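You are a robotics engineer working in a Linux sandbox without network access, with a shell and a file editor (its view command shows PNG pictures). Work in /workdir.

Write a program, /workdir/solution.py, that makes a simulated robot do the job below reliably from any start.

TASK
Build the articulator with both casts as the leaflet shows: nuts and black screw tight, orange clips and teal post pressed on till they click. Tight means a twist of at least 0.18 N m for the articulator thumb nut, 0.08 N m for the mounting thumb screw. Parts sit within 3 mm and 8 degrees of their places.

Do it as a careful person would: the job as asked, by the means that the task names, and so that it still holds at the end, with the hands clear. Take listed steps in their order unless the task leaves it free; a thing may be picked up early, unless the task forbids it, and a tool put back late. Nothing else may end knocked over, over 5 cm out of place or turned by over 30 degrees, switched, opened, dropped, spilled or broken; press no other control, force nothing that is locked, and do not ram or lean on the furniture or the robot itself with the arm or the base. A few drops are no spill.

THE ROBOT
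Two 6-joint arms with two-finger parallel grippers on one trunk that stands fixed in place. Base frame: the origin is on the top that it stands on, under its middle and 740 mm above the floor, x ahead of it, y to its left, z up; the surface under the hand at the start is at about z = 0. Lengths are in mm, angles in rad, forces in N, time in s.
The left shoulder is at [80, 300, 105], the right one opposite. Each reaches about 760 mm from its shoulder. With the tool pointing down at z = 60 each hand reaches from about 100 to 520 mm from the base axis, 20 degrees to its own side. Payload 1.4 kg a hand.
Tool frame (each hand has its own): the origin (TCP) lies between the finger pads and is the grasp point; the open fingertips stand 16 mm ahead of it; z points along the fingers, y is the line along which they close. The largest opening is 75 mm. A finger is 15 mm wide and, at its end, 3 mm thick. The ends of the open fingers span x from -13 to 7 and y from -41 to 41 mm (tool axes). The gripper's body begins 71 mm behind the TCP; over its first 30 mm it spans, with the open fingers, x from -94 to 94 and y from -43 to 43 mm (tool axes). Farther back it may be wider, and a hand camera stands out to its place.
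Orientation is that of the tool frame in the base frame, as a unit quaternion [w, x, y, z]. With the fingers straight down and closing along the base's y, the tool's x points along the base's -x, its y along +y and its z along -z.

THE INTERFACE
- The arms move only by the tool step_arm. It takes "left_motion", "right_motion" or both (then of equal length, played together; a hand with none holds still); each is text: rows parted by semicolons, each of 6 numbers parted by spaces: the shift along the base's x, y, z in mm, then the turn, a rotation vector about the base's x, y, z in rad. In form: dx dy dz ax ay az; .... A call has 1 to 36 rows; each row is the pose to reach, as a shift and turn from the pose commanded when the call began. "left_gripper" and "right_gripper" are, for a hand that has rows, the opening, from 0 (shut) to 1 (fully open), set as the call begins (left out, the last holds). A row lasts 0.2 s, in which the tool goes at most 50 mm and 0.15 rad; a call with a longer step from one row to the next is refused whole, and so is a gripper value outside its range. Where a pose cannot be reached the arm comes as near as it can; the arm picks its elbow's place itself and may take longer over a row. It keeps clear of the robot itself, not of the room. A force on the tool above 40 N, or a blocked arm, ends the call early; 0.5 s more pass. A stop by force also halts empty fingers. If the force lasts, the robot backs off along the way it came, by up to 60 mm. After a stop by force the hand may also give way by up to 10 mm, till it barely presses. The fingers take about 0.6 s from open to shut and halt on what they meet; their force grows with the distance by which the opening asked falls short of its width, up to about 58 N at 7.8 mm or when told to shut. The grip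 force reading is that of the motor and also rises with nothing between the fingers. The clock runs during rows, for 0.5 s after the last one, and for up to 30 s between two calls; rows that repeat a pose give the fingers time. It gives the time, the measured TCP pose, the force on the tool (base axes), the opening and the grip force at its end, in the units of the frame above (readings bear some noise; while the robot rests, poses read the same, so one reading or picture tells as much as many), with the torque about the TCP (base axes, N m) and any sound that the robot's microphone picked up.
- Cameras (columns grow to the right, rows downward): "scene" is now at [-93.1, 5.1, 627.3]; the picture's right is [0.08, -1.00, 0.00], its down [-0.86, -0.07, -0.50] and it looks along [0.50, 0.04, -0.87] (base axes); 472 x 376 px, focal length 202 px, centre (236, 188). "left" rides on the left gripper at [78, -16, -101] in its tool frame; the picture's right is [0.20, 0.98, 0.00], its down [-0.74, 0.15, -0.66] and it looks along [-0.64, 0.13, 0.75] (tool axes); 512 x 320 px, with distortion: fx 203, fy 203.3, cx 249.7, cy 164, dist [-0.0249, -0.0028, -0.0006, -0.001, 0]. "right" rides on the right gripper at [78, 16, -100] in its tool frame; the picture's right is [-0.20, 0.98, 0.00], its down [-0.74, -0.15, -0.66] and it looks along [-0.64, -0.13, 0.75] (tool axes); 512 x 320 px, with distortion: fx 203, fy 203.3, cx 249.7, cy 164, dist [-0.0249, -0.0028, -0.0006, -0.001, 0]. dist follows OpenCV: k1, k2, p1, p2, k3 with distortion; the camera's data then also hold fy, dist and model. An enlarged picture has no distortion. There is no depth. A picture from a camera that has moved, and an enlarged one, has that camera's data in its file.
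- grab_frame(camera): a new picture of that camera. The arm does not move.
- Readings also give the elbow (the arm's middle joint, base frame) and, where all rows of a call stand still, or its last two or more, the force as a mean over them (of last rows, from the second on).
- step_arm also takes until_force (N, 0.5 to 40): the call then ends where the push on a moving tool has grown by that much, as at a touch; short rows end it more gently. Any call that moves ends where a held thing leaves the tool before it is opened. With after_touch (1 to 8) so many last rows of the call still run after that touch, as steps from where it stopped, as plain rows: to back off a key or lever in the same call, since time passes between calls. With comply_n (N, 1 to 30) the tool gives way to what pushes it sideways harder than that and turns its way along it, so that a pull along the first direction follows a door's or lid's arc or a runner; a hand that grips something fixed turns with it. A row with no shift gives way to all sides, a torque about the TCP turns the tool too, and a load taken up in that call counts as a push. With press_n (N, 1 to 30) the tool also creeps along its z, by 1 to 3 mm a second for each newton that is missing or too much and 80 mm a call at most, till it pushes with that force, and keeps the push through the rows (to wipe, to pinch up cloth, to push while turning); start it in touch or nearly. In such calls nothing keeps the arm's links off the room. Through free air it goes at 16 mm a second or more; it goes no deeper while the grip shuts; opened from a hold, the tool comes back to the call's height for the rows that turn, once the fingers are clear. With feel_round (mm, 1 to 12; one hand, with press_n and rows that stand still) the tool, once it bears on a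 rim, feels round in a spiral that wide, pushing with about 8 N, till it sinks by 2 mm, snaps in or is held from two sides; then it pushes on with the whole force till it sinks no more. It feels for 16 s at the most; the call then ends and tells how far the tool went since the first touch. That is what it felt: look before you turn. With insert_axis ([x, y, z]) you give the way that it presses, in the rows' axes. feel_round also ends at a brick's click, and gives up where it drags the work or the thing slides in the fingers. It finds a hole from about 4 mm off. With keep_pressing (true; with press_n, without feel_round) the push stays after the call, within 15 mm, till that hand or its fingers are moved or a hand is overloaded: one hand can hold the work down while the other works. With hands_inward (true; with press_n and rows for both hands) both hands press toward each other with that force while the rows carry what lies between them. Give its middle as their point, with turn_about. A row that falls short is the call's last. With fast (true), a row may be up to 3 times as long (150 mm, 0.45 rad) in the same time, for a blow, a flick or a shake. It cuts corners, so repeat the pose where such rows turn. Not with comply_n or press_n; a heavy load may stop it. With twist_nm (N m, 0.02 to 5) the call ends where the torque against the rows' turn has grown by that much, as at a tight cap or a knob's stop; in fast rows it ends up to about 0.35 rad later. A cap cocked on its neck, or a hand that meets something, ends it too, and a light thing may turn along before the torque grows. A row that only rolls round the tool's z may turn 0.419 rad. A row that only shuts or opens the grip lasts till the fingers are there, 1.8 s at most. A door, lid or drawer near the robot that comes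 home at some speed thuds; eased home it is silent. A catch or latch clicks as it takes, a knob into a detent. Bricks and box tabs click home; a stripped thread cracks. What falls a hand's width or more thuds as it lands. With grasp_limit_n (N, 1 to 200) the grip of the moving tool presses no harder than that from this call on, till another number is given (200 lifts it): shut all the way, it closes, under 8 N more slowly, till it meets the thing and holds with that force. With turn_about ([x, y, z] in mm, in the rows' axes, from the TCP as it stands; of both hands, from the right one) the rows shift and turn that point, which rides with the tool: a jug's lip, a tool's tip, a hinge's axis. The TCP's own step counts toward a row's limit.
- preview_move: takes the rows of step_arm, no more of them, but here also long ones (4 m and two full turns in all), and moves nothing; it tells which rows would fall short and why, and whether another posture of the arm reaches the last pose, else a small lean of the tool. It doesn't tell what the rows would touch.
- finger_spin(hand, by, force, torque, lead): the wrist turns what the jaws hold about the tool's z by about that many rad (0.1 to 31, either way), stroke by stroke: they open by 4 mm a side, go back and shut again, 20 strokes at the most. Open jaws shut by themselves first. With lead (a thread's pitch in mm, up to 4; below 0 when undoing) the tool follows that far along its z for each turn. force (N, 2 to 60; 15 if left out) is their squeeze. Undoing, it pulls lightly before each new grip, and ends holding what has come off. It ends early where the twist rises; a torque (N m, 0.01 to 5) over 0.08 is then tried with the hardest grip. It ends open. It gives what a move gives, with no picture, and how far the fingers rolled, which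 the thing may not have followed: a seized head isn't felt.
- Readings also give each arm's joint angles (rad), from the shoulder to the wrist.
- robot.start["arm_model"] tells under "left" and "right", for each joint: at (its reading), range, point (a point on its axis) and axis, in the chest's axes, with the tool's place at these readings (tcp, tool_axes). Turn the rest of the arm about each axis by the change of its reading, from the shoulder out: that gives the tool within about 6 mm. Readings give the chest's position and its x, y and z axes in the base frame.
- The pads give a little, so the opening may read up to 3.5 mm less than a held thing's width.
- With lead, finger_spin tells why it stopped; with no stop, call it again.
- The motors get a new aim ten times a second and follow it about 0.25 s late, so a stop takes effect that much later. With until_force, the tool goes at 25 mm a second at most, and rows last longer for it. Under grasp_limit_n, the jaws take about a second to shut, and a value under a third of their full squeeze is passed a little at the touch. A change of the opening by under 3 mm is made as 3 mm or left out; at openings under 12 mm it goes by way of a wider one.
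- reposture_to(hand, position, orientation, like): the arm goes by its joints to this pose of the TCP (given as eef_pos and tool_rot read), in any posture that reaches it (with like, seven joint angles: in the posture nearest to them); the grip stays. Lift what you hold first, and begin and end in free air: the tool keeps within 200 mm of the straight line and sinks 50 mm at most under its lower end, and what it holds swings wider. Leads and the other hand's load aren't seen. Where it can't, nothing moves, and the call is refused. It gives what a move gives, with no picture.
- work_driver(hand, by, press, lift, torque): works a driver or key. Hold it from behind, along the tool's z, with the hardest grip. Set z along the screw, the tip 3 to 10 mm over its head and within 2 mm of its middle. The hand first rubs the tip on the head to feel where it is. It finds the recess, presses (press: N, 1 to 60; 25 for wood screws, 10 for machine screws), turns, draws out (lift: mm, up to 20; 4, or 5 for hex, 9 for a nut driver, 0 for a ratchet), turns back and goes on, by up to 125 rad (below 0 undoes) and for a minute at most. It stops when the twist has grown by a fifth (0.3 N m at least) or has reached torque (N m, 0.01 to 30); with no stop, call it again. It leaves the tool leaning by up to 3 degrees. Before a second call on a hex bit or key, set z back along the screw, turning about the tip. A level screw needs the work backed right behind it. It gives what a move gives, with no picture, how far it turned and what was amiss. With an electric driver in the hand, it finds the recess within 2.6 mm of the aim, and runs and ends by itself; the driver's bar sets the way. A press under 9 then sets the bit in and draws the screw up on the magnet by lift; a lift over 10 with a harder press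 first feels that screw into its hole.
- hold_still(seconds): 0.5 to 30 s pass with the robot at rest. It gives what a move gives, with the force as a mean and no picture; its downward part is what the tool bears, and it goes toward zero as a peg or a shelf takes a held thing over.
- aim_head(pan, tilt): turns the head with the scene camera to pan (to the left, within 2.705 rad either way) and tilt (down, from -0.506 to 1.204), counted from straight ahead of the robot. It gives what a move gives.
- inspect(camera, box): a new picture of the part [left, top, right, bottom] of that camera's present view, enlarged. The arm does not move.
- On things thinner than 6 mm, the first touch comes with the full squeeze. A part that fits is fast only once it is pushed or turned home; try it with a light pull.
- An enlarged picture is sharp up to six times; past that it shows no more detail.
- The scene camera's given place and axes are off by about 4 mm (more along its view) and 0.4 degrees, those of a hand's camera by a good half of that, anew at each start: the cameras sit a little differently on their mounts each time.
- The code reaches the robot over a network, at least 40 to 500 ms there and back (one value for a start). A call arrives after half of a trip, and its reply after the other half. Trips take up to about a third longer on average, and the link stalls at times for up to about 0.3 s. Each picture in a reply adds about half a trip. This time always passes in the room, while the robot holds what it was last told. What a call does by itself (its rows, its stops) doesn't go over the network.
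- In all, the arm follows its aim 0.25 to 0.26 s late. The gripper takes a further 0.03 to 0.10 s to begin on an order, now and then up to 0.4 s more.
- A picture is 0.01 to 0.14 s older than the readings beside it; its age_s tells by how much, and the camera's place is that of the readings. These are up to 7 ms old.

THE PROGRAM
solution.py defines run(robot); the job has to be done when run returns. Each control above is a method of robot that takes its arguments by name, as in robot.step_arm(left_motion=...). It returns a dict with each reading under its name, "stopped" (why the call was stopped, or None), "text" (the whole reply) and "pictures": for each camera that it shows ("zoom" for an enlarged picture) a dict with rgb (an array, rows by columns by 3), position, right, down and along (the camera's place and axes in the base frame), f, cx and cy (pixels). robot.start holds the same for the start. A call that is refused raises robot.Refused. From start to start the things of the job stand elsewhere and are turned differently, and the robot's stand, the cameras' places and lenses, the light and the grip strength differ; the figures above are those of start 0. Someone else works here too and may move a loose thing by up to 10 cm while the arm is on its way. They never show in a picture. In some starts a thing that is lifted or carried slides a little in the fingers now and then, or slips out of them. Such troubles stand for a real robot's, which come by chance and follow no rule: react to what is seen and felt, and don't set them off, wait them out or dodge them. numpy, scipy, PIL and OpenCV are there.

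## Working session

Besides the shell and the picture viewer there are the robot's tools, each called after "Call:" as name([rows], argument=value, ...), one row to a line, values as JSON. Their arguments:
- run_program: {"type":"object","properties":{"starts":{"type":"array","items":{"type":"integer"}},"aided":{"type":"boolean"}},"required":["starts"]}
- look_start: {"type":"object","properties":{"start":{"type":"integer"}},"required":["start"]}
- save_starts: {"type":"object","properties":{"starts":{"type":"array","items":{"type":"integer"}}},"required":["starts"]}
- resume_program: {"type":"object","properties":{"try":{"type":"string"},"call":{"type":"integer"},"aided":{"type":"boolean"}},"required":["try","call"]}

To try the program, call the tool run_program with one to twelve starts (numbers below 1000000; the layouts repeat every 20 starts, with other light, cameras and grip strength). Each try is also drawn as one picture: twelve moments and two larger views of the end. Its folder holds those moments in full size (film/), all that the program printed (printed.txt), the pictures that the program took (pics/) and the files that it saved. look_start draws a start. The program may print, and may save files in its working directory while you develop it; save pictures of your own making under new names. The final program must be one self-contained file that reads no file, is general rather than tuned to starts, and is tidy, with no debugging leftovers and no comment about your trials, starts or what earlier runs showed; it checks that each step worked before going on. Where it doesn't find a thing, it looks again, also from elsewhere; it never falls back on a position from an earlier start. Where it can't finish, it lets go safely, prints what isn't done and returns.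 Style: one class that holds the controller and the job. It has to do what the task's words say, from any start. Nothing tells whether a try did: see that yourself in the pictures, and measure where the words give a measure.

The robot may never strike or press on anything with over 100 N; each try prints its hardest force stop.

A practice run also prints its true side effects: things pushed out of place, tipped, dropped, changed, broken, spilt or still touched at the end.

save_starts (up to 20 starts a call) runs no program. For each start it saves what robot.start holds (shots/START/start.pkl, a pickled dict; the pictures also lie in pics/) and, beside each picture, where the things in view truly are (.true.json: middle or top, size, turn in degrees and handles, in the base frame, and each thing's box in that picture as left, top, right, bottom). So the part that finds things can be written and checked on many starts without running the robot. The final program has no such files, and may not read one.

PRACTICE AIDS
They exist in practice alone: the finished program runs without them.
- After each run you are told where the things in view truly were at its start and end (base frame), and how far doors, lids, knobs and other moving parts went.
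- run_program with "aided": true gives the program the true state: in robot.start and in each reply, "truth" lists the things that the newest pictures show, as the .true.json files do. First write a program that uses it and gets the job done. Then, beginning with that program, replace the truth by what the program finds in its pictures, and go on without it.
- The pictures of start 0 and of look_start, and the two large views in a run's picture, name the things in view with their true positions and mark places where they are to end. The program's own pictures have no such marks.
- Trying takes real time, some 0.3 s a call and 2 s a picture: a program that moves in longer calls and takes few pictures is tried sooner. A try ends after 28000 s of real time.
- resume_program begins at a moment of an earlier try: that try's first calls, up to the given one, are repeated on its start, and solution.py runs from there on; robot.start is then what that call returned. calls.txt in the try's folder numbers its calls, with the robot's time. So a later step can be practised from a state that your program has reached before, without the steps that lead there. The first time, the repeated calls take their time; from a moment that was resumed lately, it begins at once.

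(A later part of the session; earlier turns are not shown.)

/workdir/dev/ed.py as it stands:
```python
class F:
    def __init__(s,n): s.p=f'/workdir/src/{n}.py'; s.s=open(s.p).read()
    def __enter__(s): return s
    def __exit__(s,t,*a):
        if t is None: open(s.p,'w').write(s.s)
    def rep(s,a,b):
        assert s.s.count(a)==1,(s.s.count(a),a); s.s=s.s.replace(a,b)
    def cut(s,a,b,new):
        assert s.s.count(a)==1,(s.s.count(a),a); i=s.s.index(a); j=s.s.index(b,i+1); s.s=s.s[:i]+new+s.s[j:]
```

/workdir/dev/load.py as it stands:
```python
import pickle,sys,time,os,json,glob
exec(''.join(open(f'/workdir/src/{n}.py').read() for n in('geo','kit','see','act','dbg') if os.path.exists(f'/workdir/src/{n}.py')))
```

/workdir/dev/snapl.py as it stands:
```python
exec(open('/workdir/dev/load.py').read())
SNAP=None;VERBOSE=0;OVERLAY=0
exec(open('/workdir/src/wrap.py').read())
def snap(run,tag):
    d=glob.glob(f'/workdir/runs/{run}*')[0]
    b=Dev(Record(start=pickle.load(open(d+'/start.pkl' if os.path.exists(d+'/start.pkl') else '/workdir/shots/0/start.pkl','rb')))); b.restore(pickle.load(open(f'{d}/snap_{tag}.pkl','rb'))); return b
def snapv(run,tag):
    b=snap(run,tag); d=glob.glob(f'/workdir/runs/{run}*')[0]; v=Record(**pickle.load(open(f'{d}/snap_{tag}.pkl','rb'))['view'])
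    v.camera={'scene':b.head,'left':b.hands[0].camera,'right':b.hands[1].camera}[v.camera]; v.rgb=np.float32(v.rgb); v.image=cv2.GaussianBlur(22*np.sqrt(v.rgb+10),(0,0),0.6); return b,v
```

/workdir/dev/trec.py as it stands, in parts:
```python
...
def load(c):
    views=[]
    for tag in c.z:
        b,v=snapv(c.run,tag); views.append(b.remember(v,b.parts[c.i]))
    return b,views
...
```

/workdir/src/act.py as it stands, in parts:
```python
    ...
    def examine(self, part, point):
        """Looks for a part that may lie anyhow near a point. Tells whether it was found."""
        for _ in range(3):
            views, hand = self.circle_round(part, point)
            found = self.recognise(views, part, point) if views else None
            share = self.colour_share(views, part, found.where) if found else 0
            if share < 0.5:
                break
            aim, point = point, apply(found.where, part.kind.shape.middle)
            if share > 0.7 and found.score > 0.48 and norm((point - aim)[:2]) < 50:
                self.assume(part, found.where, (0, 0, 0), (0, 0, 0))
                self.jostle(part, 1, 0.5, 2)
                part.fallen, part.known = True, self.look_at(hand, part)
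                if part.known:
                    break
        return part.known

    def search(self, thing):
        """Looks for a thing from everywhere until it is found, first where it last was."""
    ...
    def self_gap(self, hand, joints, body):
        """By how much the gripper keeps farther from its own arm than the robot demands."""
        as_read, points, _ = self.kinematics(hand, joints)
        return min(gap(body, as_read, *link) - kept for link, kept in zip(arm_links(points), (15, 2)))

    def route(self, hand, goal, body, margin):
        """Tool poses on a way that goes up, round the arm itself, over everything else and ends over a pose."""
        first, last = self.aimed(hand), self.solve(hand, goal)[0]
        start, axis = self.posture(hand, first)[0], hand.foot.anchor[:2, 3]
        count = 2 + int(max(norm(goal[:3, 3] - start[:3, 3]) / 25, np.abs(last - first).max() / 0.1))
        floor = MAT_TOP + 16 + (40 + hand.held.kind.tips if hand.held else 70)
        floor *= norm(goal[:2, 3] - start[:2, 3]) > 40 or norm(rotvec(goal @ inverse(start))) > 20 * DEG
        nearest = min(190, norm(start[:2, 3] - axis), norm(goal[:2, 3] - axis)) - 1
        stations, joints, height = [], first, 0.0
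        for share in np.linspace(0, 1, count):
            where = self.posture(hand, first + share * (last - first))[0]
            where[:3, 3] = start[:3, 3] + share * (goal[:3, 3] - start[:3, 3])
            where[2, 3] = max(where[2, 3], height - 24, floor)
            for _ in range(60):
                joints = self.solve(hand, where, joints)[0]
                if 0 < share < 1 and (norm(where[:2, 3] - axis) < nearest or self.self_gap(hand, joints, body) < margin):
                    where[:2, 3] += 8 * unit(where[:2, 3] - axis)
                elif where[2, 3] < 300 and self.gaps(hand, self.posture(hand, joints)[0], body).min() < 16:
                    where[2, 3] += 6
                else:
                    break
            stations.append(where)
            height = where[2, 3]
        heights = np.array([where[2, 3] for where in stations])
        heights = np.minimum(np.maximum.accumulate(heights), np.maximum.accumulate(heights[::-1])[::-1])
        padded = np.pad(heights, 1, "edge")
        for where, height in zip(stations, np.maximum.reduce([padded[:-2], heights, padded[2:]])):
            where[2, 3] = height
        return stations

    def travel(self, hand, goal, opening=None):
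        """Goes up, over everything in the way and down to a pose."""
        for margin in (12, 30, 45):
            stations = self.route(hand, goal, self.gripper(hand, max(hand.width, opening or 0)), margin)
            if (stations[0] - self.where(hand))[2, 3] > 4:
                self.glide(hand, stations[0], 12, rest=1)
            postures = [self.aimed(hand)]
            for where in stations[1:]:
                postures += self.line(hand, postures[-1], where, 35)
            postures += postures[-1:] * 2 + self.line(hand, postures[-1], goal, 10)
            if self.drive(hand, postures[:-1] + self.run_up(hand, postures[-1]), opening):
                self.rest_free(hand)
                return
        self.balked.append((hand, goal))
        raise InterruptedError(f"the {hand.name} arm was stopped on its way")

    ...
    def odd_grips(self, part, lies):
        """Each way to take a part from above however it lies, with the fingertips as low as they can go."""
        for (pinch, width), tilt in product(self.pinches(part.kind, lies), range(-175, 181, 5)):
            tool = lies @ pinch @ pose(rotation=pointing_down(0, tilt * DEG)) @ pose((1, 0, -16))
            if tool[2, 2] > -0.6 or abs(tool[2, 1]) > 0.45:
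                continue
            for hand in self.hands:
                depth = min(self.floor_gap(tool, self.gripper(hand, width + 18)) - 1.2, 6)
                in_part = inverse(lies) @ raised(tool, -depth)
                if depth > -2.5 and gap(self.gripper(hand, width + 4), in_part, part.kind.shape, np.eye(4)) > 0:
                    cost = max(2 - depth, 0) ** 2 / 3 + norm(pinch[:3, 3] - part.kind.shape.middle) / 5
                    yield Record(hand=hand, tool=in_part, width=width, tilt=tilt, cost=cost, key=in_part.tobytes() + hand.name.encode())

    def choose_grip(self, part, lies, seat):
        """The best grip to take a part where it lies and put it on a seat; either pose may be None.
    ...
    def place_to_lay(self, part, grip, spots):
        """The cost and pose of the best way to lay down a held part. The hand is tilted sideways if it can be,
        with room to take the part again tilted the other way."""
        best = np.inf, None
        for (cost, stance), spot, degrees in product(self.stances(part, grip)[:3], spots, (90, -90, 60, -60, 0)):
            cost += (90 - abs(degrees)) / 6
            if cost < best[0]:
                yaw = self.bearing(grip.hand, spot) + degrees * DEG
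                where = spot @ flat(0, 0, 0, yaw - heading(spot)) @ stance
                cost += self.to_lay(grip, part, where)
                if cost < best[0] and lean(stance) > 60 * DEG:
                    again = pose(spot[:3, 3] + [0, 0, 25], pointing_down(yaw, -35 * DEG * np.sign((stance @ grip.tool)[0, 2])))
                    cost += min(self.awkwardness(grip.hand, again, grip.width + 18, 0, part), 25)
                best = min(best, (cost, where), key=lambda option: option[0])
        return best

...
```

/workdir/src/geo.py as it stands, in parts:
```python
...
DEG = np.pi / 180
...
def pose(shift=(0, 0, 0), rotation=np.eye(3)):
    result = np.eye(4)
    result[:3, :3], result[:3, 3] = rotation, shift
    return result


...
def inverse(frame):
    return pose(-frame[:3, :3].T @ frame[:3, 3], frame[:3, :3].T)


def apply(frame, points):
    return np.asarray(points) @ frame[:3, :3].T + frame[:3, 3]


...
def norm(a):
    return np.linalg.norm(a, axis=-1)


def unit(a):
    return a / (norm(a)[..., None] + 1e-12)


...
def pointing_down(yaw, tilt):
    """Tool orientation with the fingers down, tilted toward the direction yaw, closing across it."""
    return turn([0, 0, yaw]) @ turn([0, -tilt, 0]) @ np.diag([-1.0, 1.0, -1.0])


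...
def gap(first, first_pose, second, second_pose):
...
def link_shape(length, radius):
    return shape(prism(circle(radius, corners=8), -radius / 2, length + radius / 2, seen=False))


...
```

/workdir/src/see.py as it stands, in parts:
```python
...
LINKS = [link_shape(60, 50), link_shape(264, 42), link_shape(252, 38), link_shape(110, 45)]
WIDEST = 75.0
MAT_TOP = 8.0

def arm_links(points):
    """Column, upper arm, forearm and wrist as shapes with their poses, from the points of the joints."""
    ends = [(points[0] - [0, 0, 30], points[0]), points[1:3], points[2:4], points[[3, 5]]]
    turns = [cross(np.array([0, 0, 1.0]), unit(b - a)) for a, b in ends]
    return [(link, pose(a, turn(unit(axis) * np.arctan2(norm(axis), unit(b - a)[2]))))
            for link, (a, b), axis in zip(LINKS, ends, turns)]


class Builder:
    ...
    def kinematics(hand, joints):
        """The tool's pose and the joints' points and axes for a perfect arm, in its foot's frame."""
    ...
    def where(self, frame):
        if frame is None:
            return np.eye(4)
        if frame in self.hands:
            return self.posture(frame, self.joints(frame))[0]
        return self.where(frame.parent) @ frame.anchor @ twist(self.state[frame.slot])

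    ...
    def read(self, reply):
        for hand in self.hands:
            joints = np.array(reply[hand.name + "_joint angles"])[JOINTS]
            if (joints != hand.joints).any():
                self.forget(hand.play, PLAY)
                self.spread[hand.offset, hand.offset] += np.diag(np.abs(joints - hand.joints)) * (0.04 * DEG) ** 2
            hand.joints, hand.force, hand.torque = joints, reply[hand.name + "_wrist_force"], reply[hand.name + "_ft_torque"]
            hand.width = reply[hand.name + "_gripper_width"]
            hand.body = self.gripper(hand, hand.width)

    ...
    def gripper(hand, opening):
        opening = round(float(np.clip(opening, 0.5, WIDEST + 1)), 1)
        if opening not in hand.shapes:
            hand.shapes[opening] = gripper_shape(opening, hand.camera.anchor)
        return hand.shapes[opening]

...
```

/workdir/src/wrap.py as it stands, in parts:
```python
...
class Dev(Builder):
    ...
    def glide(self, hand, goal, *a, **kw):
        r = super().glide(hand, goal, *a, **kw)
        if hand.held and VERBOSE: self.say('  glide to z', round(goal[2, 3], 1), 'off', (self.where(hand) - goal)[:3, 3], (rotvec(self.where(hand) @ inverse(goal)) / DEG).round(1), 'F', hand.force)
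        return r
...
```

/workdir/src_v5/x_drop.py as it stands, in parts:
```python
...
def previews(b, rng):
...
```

```bash
cd /workdir && cat > /tmp/a.py <<'E'
exec(open('dev/snapl.py').read())
def desc(b,hand,j,w,tag):
    body=b.gripper(hand,w)
    T,pts,_=b.kinematics(hand,j); F=hand.foot.anchor
    T=F@T; pts=apply(F,pts)
    P=apply(T,body.points)
    k=norm(P[:,:2]).argmin()
    print(tag,hand.name,'tcp',T[:3,3].round(),'z',T[:3,2].round(2),'x',T[:3,0].round(2),'j',np.round(j,2),'selfgap',round(b.self_gap(hand,j,body),1),'grip r',round(norm(P[k,:2])),P[k].round(),'wrist',pts[3].round(),pts[4].round(),pts[5].round())
for t,h in (('t6',1),('t14',0)):
    b=snap('030_start3',t); H=b.hands[h]; desc(b,H,H.joints,H.width,t)
import glob
for f in sorted(glob.glob('runs/030_start3/snap_z*')): print(f.split('snap_')[1][:-4],end=' ')
print()
d=pickle.load(open('runs/031_start3/previews.pkl','rb')); b=snap('031_start3','end')
for name,w,j,t in d:
    if "body" in t:
        import re
        desc(b,b.hands[name=='right'],j,w,re.search(r'row [\d, ]+\(',t).group(0)+re.search(r'short by [^;]*',t).group(0)[9:])
E
python3 /tmp/a.py
```

```text
t6 right tcp [183. -51.  69.] z [ 0.74 -0.41 -0.54] x [ 0.44 -0.31  0.84] j [ 1.63  0.61  1.81  1.42  2.37 -0.65] selfgap 35.0 grip r 19 [19. -5. 60.] wrist [ 39.  78. 179.] [40. 61. 97.] [ 67.  16. 103.]
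t14 left tcp [ 268. -237.   55.] z [ 0.78 -0.08 -0.62] x [-0.61  0.09 -0.79] j [1.38 1.32 0.12 1.34 2.42 1.08] selfgap 35.0 grip r 242 [ 162. -180.  131.] wrist [ 159. -201.  261.] [ 172. -263.  205.] [ 192. -230.  170.]
z104_1 z107_2 z110_3 z114_4 z117_5 z120_6 z124_7 z127_8 z130_9 z133_10 z133_11 z137_12 z137_13 z140_14 z140_15 z145_16 z145_17 z149_18 z149_19 z152_20 z152_21 z159_22 z159_23 z159_24 z159_25 z163_26 z166_27 z169_28 z182_29 z182_30 z186_31 z186_32 z189_33 z189_34 z195_35 z198_36 z201_37 z205_38 z208_39 z211_40 z215_41 z218_42 z221_43 z225_44 z225_45 z229_46 z229_47 z232_48 z232_49 z237_50 z237_51 z241_52 z241_53 z244_54 z244_55 z251_56 z251_57 z251_58 z251_59 z255_60 z258_61 z261_62 z265_63 z268_64 z271_65 z296_66 z299_67 z302_68 z367_69 z370_70 z373_71 z385_72 z388_73 z391_74 
row 2 (31.0 mm and 0.0 rad left tcp [140. -62.  55.] z [ 0.5  -0.4  -0.77] x [-0.68  0.36 -0.63] j [1.49 0.09 2.11 0.43 2.06 0.83] selfgap 35.0 grip r 3 [  2.  -2. 105.] wrist [ 83.  24. 274.] [ 89. -46. 230.] [104. -26. 183.]
row 2 (8.0 mm and 0.0 rad left tcp [126. 179.  12.] z [ 0.29  0.15 -0.95] x [-0.69 -0.65 -0.32] j [ 1.18 -0.51  2.64  1.05  1.9   1.92] selfgap 13.9 grip r 81 [44. 67. 88.] wrist [110. 180. 257.] [124. 146. 182.] [119. 188. 150.]
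row 2 (59.0 mm and 0.0 rad left tcp [119.  18.  47.] z [ 0.55 -0.02 -0.83] x [-0.82 -0.16 -0.54] j [1.56 0.04 2.12 0.95 2.16 1.7 ] selfgap 35.0 grip r 3 [  3.  -1. 103.] wrist [ 64.  32. 283.] [ 64. -10. 210.] [ 83.  28. 180.]
row 2 (42.0 mm and 0.0 rad left tcp [126. -29.  17.] z [ 0.37 -0.2  -0.91] x [-0.87  0.27 -0.41] j [1.43 0.16 2.09 0.62 1.92 1.07] selfgap 35.0 grip r 4 [ -4.  -1. 103.] wrist [100.  12. 257.] [108. -45. 196.] [116. -15. 154.]
row 2 (33.0 mm and 0.0 rad left tcp [139. -50.  25.] z [ 0.49 -0.11 -0.86] x [0.87 0.02 0.49] j [ 1.69  0.37  1.98  0.73  2.1  -1.47] selfgap 35.0 grip r 5 [ 1.  5. 73.] wrist [ 20. -29. 221.] [ 14. -72. 149.] [ 36. -37. 116.]
row 1, 2 (33.0 mm and 0.332 rad left tcp [96. 18. 27.] z [ 0.81  0.08 -0.58] x [0.55 0.22 0.8 ] j [ 1.95  0.65  1.88  1.2   2.37 -0.67] selfgap 35.0 grip r 6 [ -2.   6. -19.] wrist [-79. -43. 150.] [-76. -36.  67.] [-35.  -2.  68.]
row 2 (22.0 mm and 0.0 rad left tcp [99.  2. 31.] z [ 0.34  0.22 -0.91] x [0.63 0.67 0.39] j [ 1.7   0.53  1.67  1.22  1.89 -0.61] selfgap 35.0 grip r 13 [  8. -10. 142.] wrist [ 12. -84. 237.] [  10. -102.  155.] [ 26. -56. 134.]
row 2 (75.0 mm and 0.0 rad left tcp [ 82. -69. 110.] z [ 0.55 -0.64 -0.53] x [-0.45  0.31 -0.84] j [ 1.75 -0.12  2.26  0.21  2.29  0.72] selfgap 35.0 grip r 12 [ -8.   9. 176.] wrist [ 19.  76. 287.] [  5.  -3. 263.] [ 30.   2. 216.]
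row 2 (86.0 mm and 0.0 rad left tcp [96. 47. 26.] z [ 0.53  0.03 -0.85] x [-0.82 -0.26 -0.52] j [1.63 0.02 2.22 0.98 2.12 1.92] selfgap 35.0 grip r 9 [-9. -0. 90.] wrist [ 44.  47. 264.] [ 42.  13. 187.] [ 63.  54. 160.]
row 1, 2 (119.0 mm and 1.187 rad left tcp [141. 448.  22.] z [ 0.73 -0.27 -0.63] x [ 0.61 -0.16  0.77] j [-1.89  0.33  2.41  1.05  0.92  0.73] selfgap 35.0 grip r 430 [ 84. 421.  72.] wrist [-21. 543. 151.] [-17. 530.  68.] [ 19. 490.  70.]
row 2 (68.0 mm and 0.0 rad left tcp [122.  65.  34.] z [ 0.7   0.   -0.72] x [-0.71 -0.17 -0.69] j [ 1.67 -0.04  2.31  0.97  2.34  1.88] selfgap 35.0 grip r 18 [-3. 17. 44.] wrist [ 37.  66. 257.] [ 34.  34. 179.] [ 62.  73. 158.]
row 2 (30.0 mm and 0.0 rad left tcp [ 93. -22.  41.] z [ 0.07 -0.08 -0.99] x [ 0.98 -0.19  0.09] j [ 1.64  0.15  2.03  0.89  1.65 -1.7 ] selfgap 35.0 grip r 5 [-5. -0. 99.] wrist [ 38.   6. 276.] [ 35. -39. 206.] [ 41.  -2. 167.]
row 2 (24.0 mm and 0.0 rad left tcp [171.  84.  20.] z [ 0.8   0.06 -0.6 ] x [-0.58 -0.2  -0.79] j [ 1.55 -0.02  2.42  0.82  2.5   1.83] selfgap 35.0 grip r 34 [27. 20.  9.] wrist [ 64.  76. 229.] [ 65.  43. 152.] [ 92.  84. 134.]
row 2 (8.0 mm and 0.0 rad left tcp [119. -76.  42.] z [ 0.37 -0.09 -0.92] x [0.93 0.03 0.37] j [ 1.69  0.41  1.77  0.9   1.96 -1.45] selfgap 35.0 grip r 21 [ -1. -21. 135.] wrist [ 17. -58. 254.] [  12. -101.  182.] [ 30. -65. 147.]
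row 2 (20.0 mm and 0.0 rad left tcp [168. 235.  21.] z [ 0.47  0.43 -0.77] x [0.46 0.63 0.63] j [ 1.52  0.02  2.6   1.01  2.09 -0.6 ] selfgap 9.5 grip r 128 [84. 97. 68.] wrist [ 71. 102. 187.] [ 71. 101. 103.] [ 86. 151.  94.]
row 2 (78.0 mm and 0.0 rad left tcp [102. -71.  25.] z [ 0.46 -0.49 -0.74] x [-0.6   0.44 -0.67] j [1.6  0.12 2.22 0.22 2.07 0.77] selfgap 35.0 grip r 2 [ 0.  2. 63.] wrist [ 53.  31. 240.] [ 51. -42. 199.] [ 68. -26. 151.]
row 2 (17.0 mm and 0.0 rad right tcp [ 226. -198.    8.] z [ 0.55  0.06 -0.83] x [-0.83 -0.03 -0.55] j [ 0.69 -0.59  2.76  0.47  1.88  0.57] selfgap 23.8 grip r 186 [  74. -170.   47.] wrist [ 144. -231.  236.] [ 198. -186.  190.] [ 191. -205.  141.]
row 2 (27.0 mm and 0.0 rad right tcp [143. 108.  51.] z [ 0.74  0.43 -0.51] x [-0.48 -0.19 -0.85] j [1.62 0.24 2.11 0.14 2.44 0.87] selfgap 35.0 grip r 37 [-0. 37. 45.] wrist [ 44.  -1. 233.] [ 40.  75. 198.] [ 67.  59. 156.]
row 2 (10.0 mm and 0.0 rad right tcp [  84. -171.   38.] z [-0.28  0.18 -0.94] x [ 0.85 -0.41 -0.33] j [ 1.3  -0.63  2.58  1.09  1.25 -1.37] selfgap 8.6 grip r 110 [  38. -103.  121.] wrist [  90. -190.  283.] [ 103. -145.  214.] [  82. -176.  176.]
row 1, 2 (117.0 mm and 0.332 rad right tcp [ 124. -444.   15.] z [ 0.72 -0.11 -0.69] x [-0.69  0.05 -0.73] j [-1.76 -0.45  2.7   0.93  0.76 -1.69] selfgap 15.3 grip r 385 [  26. -384.   99.] wrist [  34. -431.  235.] [  27. -466.  159.] [  60. -431.  137.]
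row 2 (41.0 mm and 0.0 rad right tcp [142.  53.  13.] z [ 0.49  0.43 -0.76] x [-0.62 -0.44 -0.65] j [1.47 0.11 2.27 0.2  2.03 0.7 ] selfgap 35.0 grip r 10 [ 3. -9. 34.] wrist [ 85. -39. 231.] [ 92.  34. 189.] [106.  16. 141.]
row 2 (42.0 mm and 0.0 rad right tcp [129. -76.  37.] z [ 0.85  0.07 -0.52] x [-0.53  0.03 -0.85] j [ 1.8  -0.    2.38  0.99  2.57  1.91] selfgap 35.0 grip r 41 [  8. -41. 104.] wrist [  7. -73. 234.] [  3. -52. 153.] [ 41. -87. 144.]
row 2 (51.0 mm and 0.0 rad right tcp [100. -11.  15.] z [ 0.18  0.03 -0.98] x [ 0.98 -0.12  0.17] j [ 1.68  0.18  2.13  0.82  1.75 -1.34] selfgap 35.0 grip r 5 [-5.  0. 64.] wrist [ 27. -13. 245.] [ 23.  28. 171.] [ 33. -10. 136.]
row 2 (9.0 mm and 0.0 rad right tcp [ 152. -229.    1.] z [ 0.18 -0.3  -0.94] x [ 0.41 -0.84  0.35] j [ 1.3  -0.14  2.61  0.93  1.83 -0.7 ] selfgap 13.2 grip r 137 [  62. -122.   94.] wrist [ 109. -124.  213.] [ 115. -105.  132.] [ 111. -153.  108.]
row 2 (25.0 mm and 0.0 rad right tcp [ 87. 128.  55.] z [ 0.11  0.85 -0.51] x [-0.1  -0.5  -0.86] j [ 1.53  0.09  2.37 -0.35  1.65  0.08] selfgap 35.0 grip r 29 [28. -7. 26.] wrist [ 70. -56. 215.] [ 73.  28. 211.] [ 77.  38. 160.]
row 2 (8.0 mm and 0.0 rad right tcp [102. -70.  33.] z [-0.1   0.65 -0.75] x [ 0.11 -0.74 -0.66] j [ 1.24 -0.56  2.71  0.33  1.27 -0.37] selfgap 8.9 grip r 67 [ 54. -41. 135.] wrist [  98. -188.  246.] [ 123. -116.  212.] [ 109. -122.  161.]
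row 2 (51.0 mm and 0.0 rad right tcp [ 78. -29.  21.] z [ 0.17 -0.21 -0.96] x [ 0.53 -0.81  0.27] j [ 1.67  0.43  1.8   1.14  1.72 -0.47] selfgap 35.0 grip r 2 [  2.  -0. 142.] wrist [ 26.  59. 241.] [ 24.  80. 160.] [ 33.  34. 135.]
```

```bash
cd /workdir && ls runs/030_start3/film | head; python3 - <<'E'
exec(open('dev/snapl.py').read())
d=pickle.load(open('runs/031_start3/previews.pkl','rb')); b=snap('031_start3','end')
rows=[]
for name,w,j,t in d:
    if 'at its end' in t and 'body' not in t: continue
    hand=b.hands[name=='right']; body=b.gripper(hand,w)
    T,pts,_=b.kinematics(hand,j); F=hand.foot.anchor; T=F@T; pts=apply(F,pts); P=apply(T,body.points)
    W=np.vstack([np.linspace(pts[2],pts[3],8),np.linspace(pts[3],pts[5],5)])
    col=norm(P[:,:2]-F[:2,3]); k=col.argmin()
    rows.append(('body' in t, norm(P[:,:2]).min(), norm(W[:,:2]).min(), b.self_gap(hand,j,body), col[k], P[k,2], norm(W[8:,:2]-F[:2,3]).min()))
R=np.array(rows)
ok=R[R[:,0]==0]
print('ok, nearest to mast'); print(ok[np.argsort(ok[:,1])][:14].round())
print('ok, wrist nearest'); print(ok[np.argsort(ok[:,2])][:10].round())
print('ok, col nearest'); print(ok[np.argsort(ok[:,4])][:14].round())
bad=R[R[:,0]==1]; print('bad'); print(bad[np.argsort(bad[:,1])].round())
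E
```

```text
00_0s.png
01_31s.png
02_76s.png
03_135s.png
04_196s.png
05_294s.png
06_426s.png
07_569s.png
08_746s.png
09_932s.png
ok, nearest to mast
[[  0.   2. 111.  35. 242. 257. 278.]
 [  0.   4. 118.  35. 294. 150. 357.]
 [  0.   8.  86.  35. 300. 178. 374.]
 [  0.  14. 129.  35. 271. 183. 318.]
 [  0.  21.  48.  35. 298. 127. 349.]
 [  0.  23.  48.  35. 279.  99. 336.]
 [  0.  27.  78.  35. 224.  70. 293.]
 [  0.  29. 154.  35. 272. 136. 317.]
 [  0.  32. 175.  35. 250. 228. 299.]
 [  0.  33.  71.  35. 331. 195. 375.]
 [  0.  34.  82.  35. 211.  96. 289.]
 [  0.  35. 109.  35. 263. 136. 318.]
 [  0.  37. 107.  35. 301. 172. 335.]
 [  0.  37.  97.  35. 325. 196. 375.]]
ok, wrist nearest
[[  0.  47.  35.  35. 309. 200. 378.]
 [  0.  50.  40.  35. 270. 167. 386.]
 [  0.  21.  48.  35. 298. 127. 349.]
 [  0.  23.  48.  35. 279.  99. 336.]
 [  0.  58.  59.  35. 331. 151. 323.]
 [  0.  33.  71.  35. 331. 195. 375.]
 [  0.  41.  77.  35. 297. 134. 317.]
 [  0.  59.  78.  35. 299. 143. 369.]
 [  0.  27.  78.  35. 224.  70. 293.]
 [  0.  49.  81.  35. 229. 147. 338.]]
ok, col nearest
[[  0. 184. 247.  27.  35. 232.  49.]
 [  0. 195. 252.  13.  52. 187.  24.]
 [  0. 158. 223.  17.  59. 171. 157.]
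 [  0. 227. 303.  35.  63. 220. 151.]
 [  0. 257. 295.  23.  63. 203. 184.]
 [  0. 340. 218.   7.  65. 174.  98.]
 [  0. 346. 291.   5.  69. 100. 139.]
 [  0. 266. 307.   8.  72. 162. 200.]
 [  0. 375. 317.   9.  73. 144. 202.]
 [  0. 118. 177.  35.  73. 214.  95.]
 [  0. 255. 290.  13.  74. 156. 108.]
 [  0. 301. 304.   8.  75.  50.  75.]
 [  0. 228. 298.  13.  78.  63. 151.]
 [  0. 245. 324.   8.  79.  -1. 183.]]
bad
[[  1.   2.  59.  35. 267. 115. 269.]
 [  1.   2.  33.  35. 192. 158. 335.]
 [  1.   3.  86.  35. 269. 148. 277.]
 [  1.   3.  71.  35. 226. 198. 268.]
 [  1.   4. 101.  35. 258. 132. 291.]
 [  1.   5.  23.  35. 291. 134. 332.]
 [  1.   5.  30.  35. 239. 147. 289.]
 [  1.   5.  39.  35. 255. 165. 295.]
 [  1.   6.  35.  35. 234. 172. 317.]
 [  1.   9.  64.  35. 193. 185. 246.]
 [  1.  10.  94.  35. 258. 108. 262.]
 [  1.  12.  30.  35. 249. 168. 227.]
 [  1.  13.  27.  35. 231. 172. 358.]
 [  1.  18.  76.  35. 177. 190. 227.]
 [  1.  21.  26.  35. 319. 164. 361.]
 [  1.  29.  74.  35. 270.  47. 244.]
 [  1.  34. 100.  35. 169. 171. 218.]
 [  1.  37.  44.  35. 308. 110. 299.]
 [  1.  41.  73.  35. 166. 186. 214.]
 [  1.  67. 164.   9.  78.  50. 118.]
 [  1.  81. 211.  14.  77. 161. 127.]
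 [  1. 110. 195.   9.  76. 168. 114.]
 [  1. 128. 124.   9.  75.  73. 151.]
 [  1. 137. 165.  13.  77. 152. 156.]
 [  1. 186. 272.  24.  97.  71. 109.]
 [  1. 385. 221.  15.  86. 128. 131.]
 [  1. 430. 402.  35. 124.  72. 195.]]
```

```bash
cd /workdir && cp -r src src_v6 && python3 - <<'E'
exec(open('dev/ed.py').read())
with F('see') as f:
    f.rep("WIDEST = 75.0\n", "MAST = link_shape(600, 40)\nWIDEST = 75.0\n")
    f.rep('''            hand.joints, hand.force, hand.torque = joints, reply[hand.name + "_wrist_force"], reply[hand.name + "_ft_torque"]
            hand.width = reply[hand.name + "_gripper_width"]
''','''            hand.joints, hand.width = joints, reply[hand.name + "_gripper_width"]
            hand.torque = reply[hand.name + "_ft_torque"]
''')
with F('act') as f:
    f.rep('''        """By how much the gripper keeps farther from its own arm than the robot demands."""
        as_read, points, _ = self.kinematics(hand, joints)
        return min(gap(body, as_read, *link) - kept for link, kept in zip(arm_links(points), (15, 2)))
''','''        """By how much the gripper keeps farther from its own arm and the head's mast than the robot demands."""
        as_read, points, _ = self.kinematics(hand, joints)
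        links = arm_links(points)[:2] + [(MAST, inverse(hand.foot.anchor))]
        return min(gap(body, as_read, *link) - kept for link, kept in zip(links, (15, 2, 15)))
''')
    f.rep('''                if 0 < share < 1 and (norm(where[:2, 3] - axis) < nearest or self.self_gap(hand, joints, body) < margin):
                    where[:2, 3] += 8 * unit(where[:2, 3] - axis)
''','''                outward = where[:2, 3] - axis
                if 0 < share < 1 and (norm(outward) < nearest or self.self_gap(hand, joints, body) < margin):
                    where[:2, 3] += 8 * unit(unit(outward) + [0.7, 0])
''')
    f.rep("for margin in (12, 30, 45):","for margin in (12, 20, 28):")
    f.rep("if share < 0.5:","if share < 0.45:")
    f.rep("if share > 0.7 and","if share > 0.6 and")
    f.rep('''                    yield Record(hand=hand, tool=in_part, width=width, tilt=tilt, cost=cost, key=in_part.tobytes() + hand.name.encode())
''','''                    yield Record(hand=hand, tool=in_part, width=width, tilt=tilt, cost=cost,
                                 key=(hand.name, in_part.tobytes()))
''')
    f.rep('''                    again = pose(spot[:3, 3] + [0, 0, 25], pointing_down(yaw, -35 * DEG * np.sign((stance @ grip.tool)[0, 2])))
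''','''                    other_way = -35 * DEG * np.sign((stance @ grip.tool)[0, 2])
                    again = pose(spot[:3, 3] + [0, 0, 25], pointing_down(yaw, other_way))
''')
s=open('src/wrap.py').read().replace("'F', hand.force)","'F', self.log[-1][2].get(hand.name + '_wrist_force'))"); open('src/wrap.py','w').write(s)
E
grep -n "\.force" src/*.py | cut -c1-140; awk 'length>118{print FILENAME": "FNR": "length}' src/{geo,kit,see,act}.py; python3 dev/make.py --snap 027_start26:15
```

```text
src/x_hold.py:9:    def info(): return f'T {hand.torque[2]:.2f} wind {10 * (hand.joints[5] - b.aimed(hand)[5]):.2f} F {hand.force} J6 {hand.
src/x_p.py:12:        b.say('   h', h, 'part in base', fmt(b.relative(part, b.base)[0]), hand.force)
src/x_p.py:20:        b.say('   F', force, ok, 'part in base', fmt(b.relative(part, b.base)[0]), hand.force, hand.torque, ((hand.joints - st
src/x_p.py:23:    b.say('   back', fmt(b.relative(part, b.base)[0]), hand.force)
src/see.py: 580: 119
src/act.py: 370: 119
/workdir/runs/027_start26 call 716
```

Call:
resume_program(try="027_start26", call=716, aided=true)

```text
start 26: the program ran to its end; ended at 2051 s after 241 calls; force stops 0; side effects: none; picture: runs/032_start26/film.png
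truly, at the start (base frame, mm): column sleeve middle [286.0, 215.0, 39.0], turned -90.0 degrees; column sleeve middle [286.0, 265.0, 39.0], turned -90.0 degrees; hinge bridge middle [233.0, 315.0, 26.0], turned 0.0 degrees; pin table middle [266.0, -395.0, 14.0], turned -90.0 degrees; lower mounting plate middle [186.0, -220.0, 16.0], turned -90.0 degrees; lower study cast middle [184.0, -310.0, 22.0], turned -90.0 degrees; upper study cast middle [270.0, -315.0, 25.0], turned -90.0 degrees; upper mounting plate middle [274.0, -225.0, 14.0], turned -90.0 degrees; upper arm middle [236.0, 385.0, 23.0], turned -90.0 degrees; incisal pin middle [191.0, 460.0, 56.0], turned -90.0 degrees; articulator thumb nut middle [344.0, -240.0, 16.0], turned -90.0 degrees; hinge clip middle [231.0, 210.0, 15.0], turned -90.0 degrees; articulator thumb nut middle [344.0, -305.0, 16.0], turned -90.0 degrees; hinge clip middle [231.0, 262.0, 15.0], turned -90.0 degrees; jaw leaflet middle [551.0, 255.0, 133.0], turned -90.0 degrees; articulator leaflet middle [549.0, -238.0, 133.0], turned -90.0 degrees
truly, at the end (base frame, mm): column sleeve middle [310.0, 25.0, 53.0], turned -123.0 degrees; column sleeve middle [310.0, 145.0, 53.0], turned -123.0 degrees; hinge bridge middle [309.0, 85.0, 102.0], turned -90.0 degrees; pin table middle [174.0, 86.0, 28.0], turned -16.0 degrees; lower mounting plate middle [236.0, 86.0, 30.0], turned -90.0 degrees; lower study cast middle [232.0, 86.0, 46.0], turned -91.0 degrees; wax bite middle [232.0, 86.0, 61.0], turned -93.0 degrees; upper study cast middle [233.0, 86.0, 78.0], turned -93.0 degrees; upper mounting plate middle [237.0, 86.0, 96.0], turned -95.0 degrees; upper arm middle [237.0, 85.0, 110.0], turned -90.0 degrees; incisal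 pin middle [174.0, 86.0, 83.0], turned 133.0 degrees; articulator thumb nut middle [310.0, 145.0, 103.0], turned -65.0 degrees; hinge clip middle [309.0, 105.0, 120.0], turned -90.0 degrees; articulator thumb nut middle [310.0, 25.0, 103.0], turned -62.0 degrees; hinge clip middle [309.0, 65.0, 120.0], turned -89.0 degrees; mounting thumb screw middle [236.0, 85.0, 112.0], turned -152.0 degrees
1.3  0.3] base [234.94  90.29   0.51]
[803 1704s]   stroke: part z 95.9 tool off [-0.4 -1.1  0.4] base [234.96  90.26   0.56]
[809 1720s]   stroke: part z 95.7 tool off [-0.7 -0.3  0.3] base [235.01  90.28   0.52]
[815 1736s]   stroke: part z 95.3 tool off [-0.4 -0.6  0.5] base [235.07  90.38   0.46]
[821 1752s]   stroke: part z 95.1 tool off [-0.1 -0.1  0.5] base [235.11  90.4    0.45]
[827 1767s]   stroke: part z 94.7 tool off [-0.9  0.6  0.3] base [235.14  90.49   0.48]
[833 1782s]   stroke: part z 94.5 tool off [-0.3  0.5 -0.3] base [235.16  90.48   0.5 ]
[839 1797s]   stroke: part z 94.3 tool off [0.2 0.  0.2] base [235.15  90.5    0.51]
[845 1813s]   stroke: part z 94.0 tool off [ 0.  -0.8  0. ] base [235.15  90.44   0.49]
[851 1828s]   stroke: part z 93.8 tool off [-0.5  0.2 -0.1] base [235.16  90.43   0.54]
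[857 1844s]   stroke: part z 93.5 tool off [-0.2 -0.4  0.3] base [235.18  90.4    0.56]
[863 1859s]   stroke: part z 93.2 tool off [-0.6  0.5 -0.1] base [235.19  90.43   0.54]
[869 1875s]   stroke: part z 93.0 tool off [ 0.6 -1.1 -0.3] base [235.23  90.38   0.57]
[875 1890s]   stroke: part z 92.5 tool off [-0.2 -0.1  0.2] base [235.22  90.43   0.6 ]
[881 1906s]   stroke: part z 92.4 tool off [ 0.4  0.2 -0.6] base [235.24  90.46   0.6 ]
[887 1921s]   stroke: part z 92.0 tool off [0.6 0.3 0.1] base [235.22  90.47   0.59]
[893 1937s]   stroke: part z 91.7 tool off [-0.7 -0.1  0.4] base [235.26  90.47   0.58]
[899 1953s]   stroke: part z 91.4 tool off [-0.5 -0.4 -0.1] base [235.25  90.43   0.58]
[905 1968s]   stroke: part z 91.3 tool off [-0.  -0.1  0.1] base [235.25  90.37   0.6 ]
[907 1978s] step_arm {'stopped': 'stopped in row 22 (left hand): the torque grew by the amount asked; the commanded pose is now the measured one'}
[911 1983s]   stroke: part z 91.0 tool off [ 0.3  0.9 -0.6] base [235.26  90.4    0.59]
[911 1983s]   misfit 0.1 [ 0.   0.1 -5.5] [ 0.   0.  -0.2]
[926 2000s]   TIGHTEN True [-0.06, 0.07, 0.12, 0.12, 0.19, 0.2, 0.17, 0.16, 0.2, 0.27, 0.31] J6 -8.2 w 25.3 25.3
[930 2004s]   stroke: part z 90.5 tool off [-1.  -0.7  0.5] base [235.1   90.7    0.48]
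[930 2004s]   misfit 0.33 [ 0.3 -0.1 -6. ] [0.  0.  0.2]
[952 2035s] arm [-0.22  0.2  93.88  0.09  0.26 -0.33]
[954 2035s]   misfit 0.33 [ 0.3 -0.  -0.2] [ 0.2  0.3 -0.9]
[954 2035s] placed thumb screw (17) [  0.02  -0.06  90.31   0.4    0.17 -61.21] base [235.2   89.7    8.04  -0.01  -0.01   0.67]
[954 2035s] SNAP end
The articulator is built.
real clock 06:53:30
real time 1993 cpu 27
```

```bash
cd /workdir && python3 dev/make.py --snap 027_start29:15 --stop 16
```

```text
/workdir/runs/027_start29 call 748
```

Call:
resume_program(try="027_start29", call=748, aided=true)

```text
start 29: the program ran to its end; ended at 2134 s after 380 calls; force stops 0; side effects: ar pin is still touched; picture: runs/033_start29/film.png
truly, at the start (base frame, mm): column sleeve middle [286.0, 215.0, 39.0], turned -90.0 degrees; column sleeve middle [286.0, 265.0, 39.0], turned -90.0 degrees; hinge bridge middle [233.0, 315.0, 26.0], turned 0.0 degrees; pin table middle [266.0, -395.0, 14.0], turned -90.0 degrees; lower mounting plate middle [186.0, -220.0, 16.0], turned -90.0 degrees; lower study cast middle [184.0, -310.0, 22.0], turned -90.0 degrees; upper study cast middle [270.0, -315.0, 25.0], turned -90.0 degrees; upper mounting plate middle [274.0, -225.0, 14.0], turned -90.0 degrees; upper arm middle [236.0, 385.0, 23.0], turned -90.0 degrees; incisal pin middle [191.0, 460.0, 56.0], turned -90.0 degrees; articulator thumb nut middle [344.0, -240.0, 16.0], turned -90.0 degrees; hinge clip middle [231.0, 210.0, 15.0], turned -90.0 degrees; articulator thumb nut middle [344.0, -305.0, 16.0], turned -90.0 degrees; hinge clip middle [231.0, 262.0, 15.0], turned -90.0 degrees; rest post middle [176.0, 230.0, 22.0], turned -90.0 degrees; jaw leaflet middle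 [551.0, 255.0, 133.0], turned -90.0 degrees
truly, at the end (base frame, mm): column sleeve middle [311.0, 25.0, 53.0], turned -122.0 degrees; column sleeve middle [311.0, 145.0, 53.0], turned -123.0 degrees; hinge bridge middle [310.0, 85.0, 102.0], turned -90.0 degrees; pin table middle [175.0, 85.0, 28.0], turned -10.0 degrees; lower study cast middle [233.0, 85.0, 46.0], turned -90.0 degrees; wax bite middle [233.0, 85.0, 61.0], turned -90.0 degrees; upper study cast middle [234.0, 85.0, 78.0], turned -90.0 degrees; upper mounting plate middle [238.0, 85.0, 96.0], turned -91.0 degrees; upper arm middle [113.0, 46.0, 28.0], turned 117.0 degrees; incisal pin middle [261.0, 290.0, 64.0], turned -105.0 degrees; articulator thumb nut middle [310.0, 25.0, 103.0], turned -43.0 degrees; hinge clip middle [98.0, -72.0, 7.0], turned -115.0 degrees; articulator thumb nut middle [310.0, 145.0, 103.0], turned -43.0 degrees; hinge clip middle [109.0, 233.0, 8.0], turned 92.0 degrees; articulator base middle [243.0, 85.0, 61.0], turned -90.0 degrees; articulator board middle [266.0, 30.0, 15.0], turned -90.0 degrees
f:100 [230.86  89.78   8.1    0.02  -0.02   0.18]
[1116 2118s] grasp True 5.6 tool miss [ 3.2  -0.52 -4.82] at [ 352.   274.1   10.5 -110.9   15.5  113.7]
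[1117 2121s] step_arm {'left hand out of reach, approached as far as the arm can': "row 8 (row 8: the arm would meet the robot's body; short by 12.0 mm and 0.0 rad)"}
[1118 2122s] step_arm {'left hand out of reach, approached as far as the arm can': "row 2 (row 2: the arm would meet the robot's body; short by 30.0 mm and 0.052 rad)"}
[1119 2123s] step_arm {'left hand out of reach, approached as far as the arm can': "row 1 (row 1: the arm would meet the robot's body; short by 10.0 mm and 0.0 rad)"}
[1120 2124s] step_arm {'left hand out of reach, approached as far as the arm can': "row 2 (row 2: the arm would meet the robot's body; short by 26.0 mm and 0.035 rad)"}
[1121 2126s] step_arm {'left hand out of reach, approached as far as the arm can': "row 1 (row 1: the arm would meet the robot's body; short by 11.0 mm and 0.0 rad)"}
[1122 2127s] step_arm {'left hand out of reach, approached as far as the arm can': "row 2 (row 2: the arm would meet the robot's body; short by 26.0 mm and 0.035 rad)"}
Trying again: the left arm was stopped on its way.
Giving up: the incisal pin (16) doesn't go into its place.
[1122 2127s] SNAP end
[1122 2127s] PUT ASIDE incisal pin (16) 5.6
[1123 2128s] step_arm {'left hand out of reach, approached as far as the arm can': "row 1 (row 1: the arm would meet the robot's body; short by 12.0 mm and 0.0 rad)"}
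[1124 2129s] step_arm {'left hand out of reach, approached as far as the arm can': "row 2 (row 2: the arm would meet the robot's body; short by 26.0 mm and 0.035 rad)"}
[1125 2130s] step_arm {'left hand out of reach, approached as far as the arm can': "row 1 (row 1: the arm would meet the robot's body; short by 12.0 mm and 0.0 rad)"}
[1126 2132s] step_arm {'left hand out of reach, approached as far as the arm can': "row 2 (row 2: the arm would meet the robot's body; short by 25.0 mm and 0.035 rad)"}
[1127 2132s] step_arm {'left hand out of reach, approached as far as the arm can': "row 1 (row 1: the arm would meet the robot's body; short by 12.0 mm and 0.0 rad)"}
[1128 2134s] step_arm {'left hand out of reach, approached as far as the arm can': "row 2 (row 2: the arm would meet the robot's body; short by 27.0 mm and 0.035 rad)"}
The left hand isn't clear: the left arm was stopped on its way.
Not done: incisal pin (16), thumb screw (17).
real clock 07:53:36
real time 1120 cpu 104
```

```bash
cd /workdir && grep -v "  pic " runs/033_start29/printed.txt | cut -c1-210 | head -90
```

```text
[748 0s] SNAP 15
[748 0s] grip incisal pin (16) left yaw 45 tilt 25 cost 4.2 1.2s take seat
[759 1387s] grasp True 14.0 tool miss [-0.89 -1.12 -0.35] at [185.5 465.6   7.8  -0.3  -0.    0.9]
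[761 1395s] step_arm {'stopped': 'stopped in row 22 (left hand): the held thing left the tool; the commanded pose is now the measured one'}
Trying again: the incisal pin (16) slipped from the fingers.
[761 1395s] SEARCH incisal pin (16)
[770 1418s] RECOGNISE incisal pin (16) 3 [263. 266.] score 0.60 share 0.91 [239. 244.  14.] lean 87
[780 1449s] RECOGNISE incisal pin (16) 3 [220. 210.] score 0.63 share 0.96 [239. 244.  14.] lean 87
[782 1449s] grip incisal pin (16) left yaw 62 tilt 32 cost 33.4 0.7s take seat
[788 1474s] SEARCH incisal pin (16)
[797 1493s] RECOGNISE incisal pin (16) 3 [221. 210.] score 0.62 share 0.96 [239. 244.  14.] lean 87
[799 1493s] grip incisal pin (16) left yaw 62 tilt 37 cost 47.1 1.4s take seat
[810 1521s] grasp True 5.6 tool miss [ 1.54  0.2  -0.88] at [259.8 287.2  11.   85.3  52.9 -91. ]
[816 1544s]   misfit 6.06 [-5.1 -2.7 81. ] [-0.3 -1.7 -0.6]
[819 1547s]   misfit 1.84 [-0.4 -1.8 79.6] [-0.3 -0.2 -0.3]
[822 1550s]   misfit 0.68 [ 0.5 -0.4 79. ] [ 0.  -0.   0.1]
[825 1554s]   misfit 0.65 [ 0.1 -0.6 67.4] [ 0.  -0.1  0.5]
[828 1558s]   misfit 5.01 [-0.1 -4.6 51.9] [ 0.6  2.2 -1.5]
[828 1558s] WIGGLE 1.5
[829 1564s] step_arm {'heard': 'pop, pop'}
[831 1564s]   misfit 8.94 [ 4.3 -6.1 54.8] [ 2.2 -8.5 -3.3]
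[831 1564s] WIGGLE 2.5
[832 1567s] step_arm {'left hand out of reach, approached as far as the arm can': "row 2 (row 2: the arm would meet the robot's body; short by 2.0 mm and 0.052 rad)"}
[834 1567s]   misfit 10.14 [ 5.  -6.6 54.1] [ 2.7 -9.9 -3. ]
[837 1570s]   misfit 2.99 [ 1.1 -2.  51.8] [-3.3  2.   3.7]
[840 1573s]   misfit 2.86 [-0.8  2.2 65.4] [0.4 2.8 2.7]
[843 1577s]   misfit 1.58 [ 0.7  1.  72.1] [-0.3 -1.8  1.8]
[846 1580s]   misfit 1.32 [ 0.4  1.2 73.9] [-0.1 -0.2  1.6]
[849 1583s]   misfit 1.5 [ 0.8  1.1 74.6] [-0.1 -0.6  0.9]
[852 1586s]   misfit 1.37 [ 0.5  1.2 74.9] [-0.3  0.3  1. ]
[856 1592s]   misfit 1.49 [-1.2  0.5 62.5] [0.3 1.3 1. ]
[857 1596s] step_arm {'heard': 'thud, thud'}
[862 1601s] PUT ASIDE incisal pin (16) 5.6
[865 1613s] step_arm {'left hand out of reach, approached as far as the arm can': "row 2 (row 2: the arm would meet the robot's body; short by 7.0 mm and 0.087 rad)"}
[873 1635s] SEARCH incisal pin (16)
[884 1661s] RECOGNISE incisal pin (16) 3 [226. 235.] score 0.60 share 0.97 [237. 275.  13.] lean 87
[886 1661s] grip incisal pin (16) left yaw 69 tilt 35 cost 40.0 1.7s take seat
[898 1696s] grasp True 5.6 tool miss [-0.66  0.64 -0.36] at [255.8 317.4   5.6  75.9  56.3 -88.5]
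[901 1714s] step_arm {'left hand out of reach, approached as far as the arm can': "row 28 (row 28: the arm would meet the robot's body; short by 6.0 mm and 0.0 rad)"}
[904 1720s]   misfit 12.1 [-6.1  9.6 84.5] [2.1 3.7 0.3]
[907 1724s]   misfit 1.21 [-0.3  1.1 78.2] [ 0.5  0.4 -1.4]
[910 1727s]   misfit 1.08 [-0.6  0.8 78.7] [ 0.5  0.3 -0.8]
[913 1731s]   misfit 2.14 [-0.7 -1.9 65.9] [ 0.2 -0.4 -1. ]
[914 1735s] step_arm {'left hand out of reach, approached as far as the arm can': "row 10 (row 10: the arm would meet the robot's body; short by 4.0 mm and 0.0 rad)"}
[916 1735s]   misfit 4.42 [-1.3 -4.1 15.9] [-0.2 -0.4 -1.4]
[918 1735s]   misfit 4.27 [-1.4 -4.  15.7] [-0.1 -0.1 -1.2]
[919 1738s] step_arm {'left hand out of reach, approached as far as the arm can': "row 1 (row 1: the arm would meet the robot's body; short by 6.0 mm and 0.017 rad)"}
[921 1738s]   misfit 5.04 [-1.7 -4.7 14.6] [ 0.1  0.1 -1.2]
[924 1742s]   misfit 5.48 [ 3.1 -4.1 13.1] [-1.1 -1.6 -0. ]
[925 1745s] step_arm {'left hand out of reach, approached as far as the arm can': "row 6 (row 6: the arm would meet the robot's body; short by 3.0 mm and 0.0 rad)"}
[927 1745s]   misfit 5.52 [ 2.9 -4.3 13.1] [-0.9 -1.6 -0. ]
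[930 1749s]   misfit 4.47 [ 2.8 -3.1 11.8] [-0.6 -1.6  0.3]
[933 1753s]   misfit 3.84 [ 2.2 -2.7 11.7] [-0.8 -1.7  0.4]
[935 1758s] step_arm {'left hand out of reach, approached as far as the arm can': "row 2 (row 2: the arm would meet the robot's body; short by 6.0 mm and 0.0 rad)"}
[937 1758s]   misfit 3.97 [ 2.2 -3.  11.9] [-1.2  0.9 -0.3]
[937 1758s] WIGGLE 1.5
[938 1760s] step_arm {'left hand out of reach, approached as far as the arm can': "row 2 (row 2: the arm would meet the robot's body; short by 23.0 mm and 0.052 rad)"}
[940 1760s]   misfit 4.35 [ 2.6 -3.2 12. ] [-1.3  0.5 -0.4]
[940 1760s] WIGGLE 2.5
[941 1762s] step_arm {'left hand out of reach, approached as far as the arm can': "row 2 (row 2: the arm would meet the robot's body; short by 21.0 mm and 0.07 rad)"}
[943 1762s]   misfit 4.52 [ 2.8 -3.2 12.1] [-1.3  0.4 -0.6]
[946 1767s]   misfit 15.77 [-7.9 12.6 63.2] [1.4 5.2 1.4]
[949 1770s]   misfit 1.91 [-1.1  1.4 81.6] [ 0.7 -0.1 -0.5]
[952 1774s]   misfit 1.36 [ 0.1  1.2 81. ] [ 0.6 -0.2 -0.3]
[955 1778s]   misfit 0.4 [ 0.2  0.2 79.6] [ 0.3 -0.1  0. ]
[958 1782s]   misfit 0.55 [ 0.   0.5 66.7] [ 0.3  0.1 -0. ]
[959 1786s] step_arm {'left hand out of reach, approached as far as the arm can': "row 9 (row 9: the arm would meet the robot's body; short by 6.0 mm and 0.0 rad)"}
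[961 1786s]   misfit 2.17 [-0.3 -2.1 23.7] [ 0.  -0.2 -1.3]
[961 1786s] WIGGLE 1.5
[962 1788s] step_arm {'left hand out of reach, approached as far as the arm can': "row 2 (row 2: the arm would meet the robot's body; short by 21.0 mm and 0.052 rad)"}
[964 1788s]   misfit 2.13 [-0.2 -2.1 23.8] [ 0.  -0.2 -1.4]
[964 1788s] WIGGLE 2.5
[965 1791s] step_arm {'left hand out of reach, approached as far as the arm can': "row 2 (row 2: the arm would meet the robot's body; short by 23.0 mm and 0.07 rad)"}
[967 1791s]   misfit 2.07 [-0.1 -2.  23.7] [ 0.1 -0.3 -1.5]
[970 1794s]   misfit 4.87 [-0.9  4.7 80.8] [-0.4 -0.1  0.2]
[973 1798s]   misfit 0.9 [ 0.4  0.8 81.2] [-0.2  0.1  0.1]
[976 1802s]   misfit 0.85 [ 0.5  0.6 80.3] [ 0.2  0.1 -0.1]
[979 1806s]   misfit 0.36 [-0.   0.3 64.8] [0.1 0.2 0.1]
[980 1809s] step_arm {'left hand out of reach, approached as far as the arm can': "row 8 (row 8: the arm would meet the robot's body; short by 8.0 mm and 0.0 rad)"}
[982 1809s]   misfit 1.3 [-1.3 -0.1 30.1] [ 0.2  0.  -1.6]
[982 1809s] WIGGLE 1.5
[983 1812s] step_arm {'left hand out of reach, approached as far as the arm can': "row 2 (row 2: the arm would meet the robot's body; short by 29.0 mm and 0.052 rad)"}
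[985 1812s]   misfit 1.16 [-1.1 -0.1 30.1] [ 0.2 -0.1 -1.7]
[985 1812s] WIGGLE 2.5
[986 1814s] step_arm {'left hand out of reach, approached as far as the arm can': "row 2 (row 2: the arm would meet the robot's body; short by 30.0 mm and 0.07 rad)"}
[988 1814s]   misfit 1.08 [-1.1 -0.1 30.1] [ 0.2 -0.1 -1.8]
[991 1818s]   misfit 1.46 [ 0.1  1.4 79.2] [0.  0.  0.2]
[994 1821s]   misfit 1.54 [-1.4  0.4 82.3] [-0.4 -0.1  0.1]
[997 1825s]   misfit 0.36 [-0.1 -0.3 80.4] [-0.2 -0.1 -0.3]
[1000 1829s]   misfit 0.2 [-0.2 -0.  65.2] [ 0.4 -0.   0.2]
```

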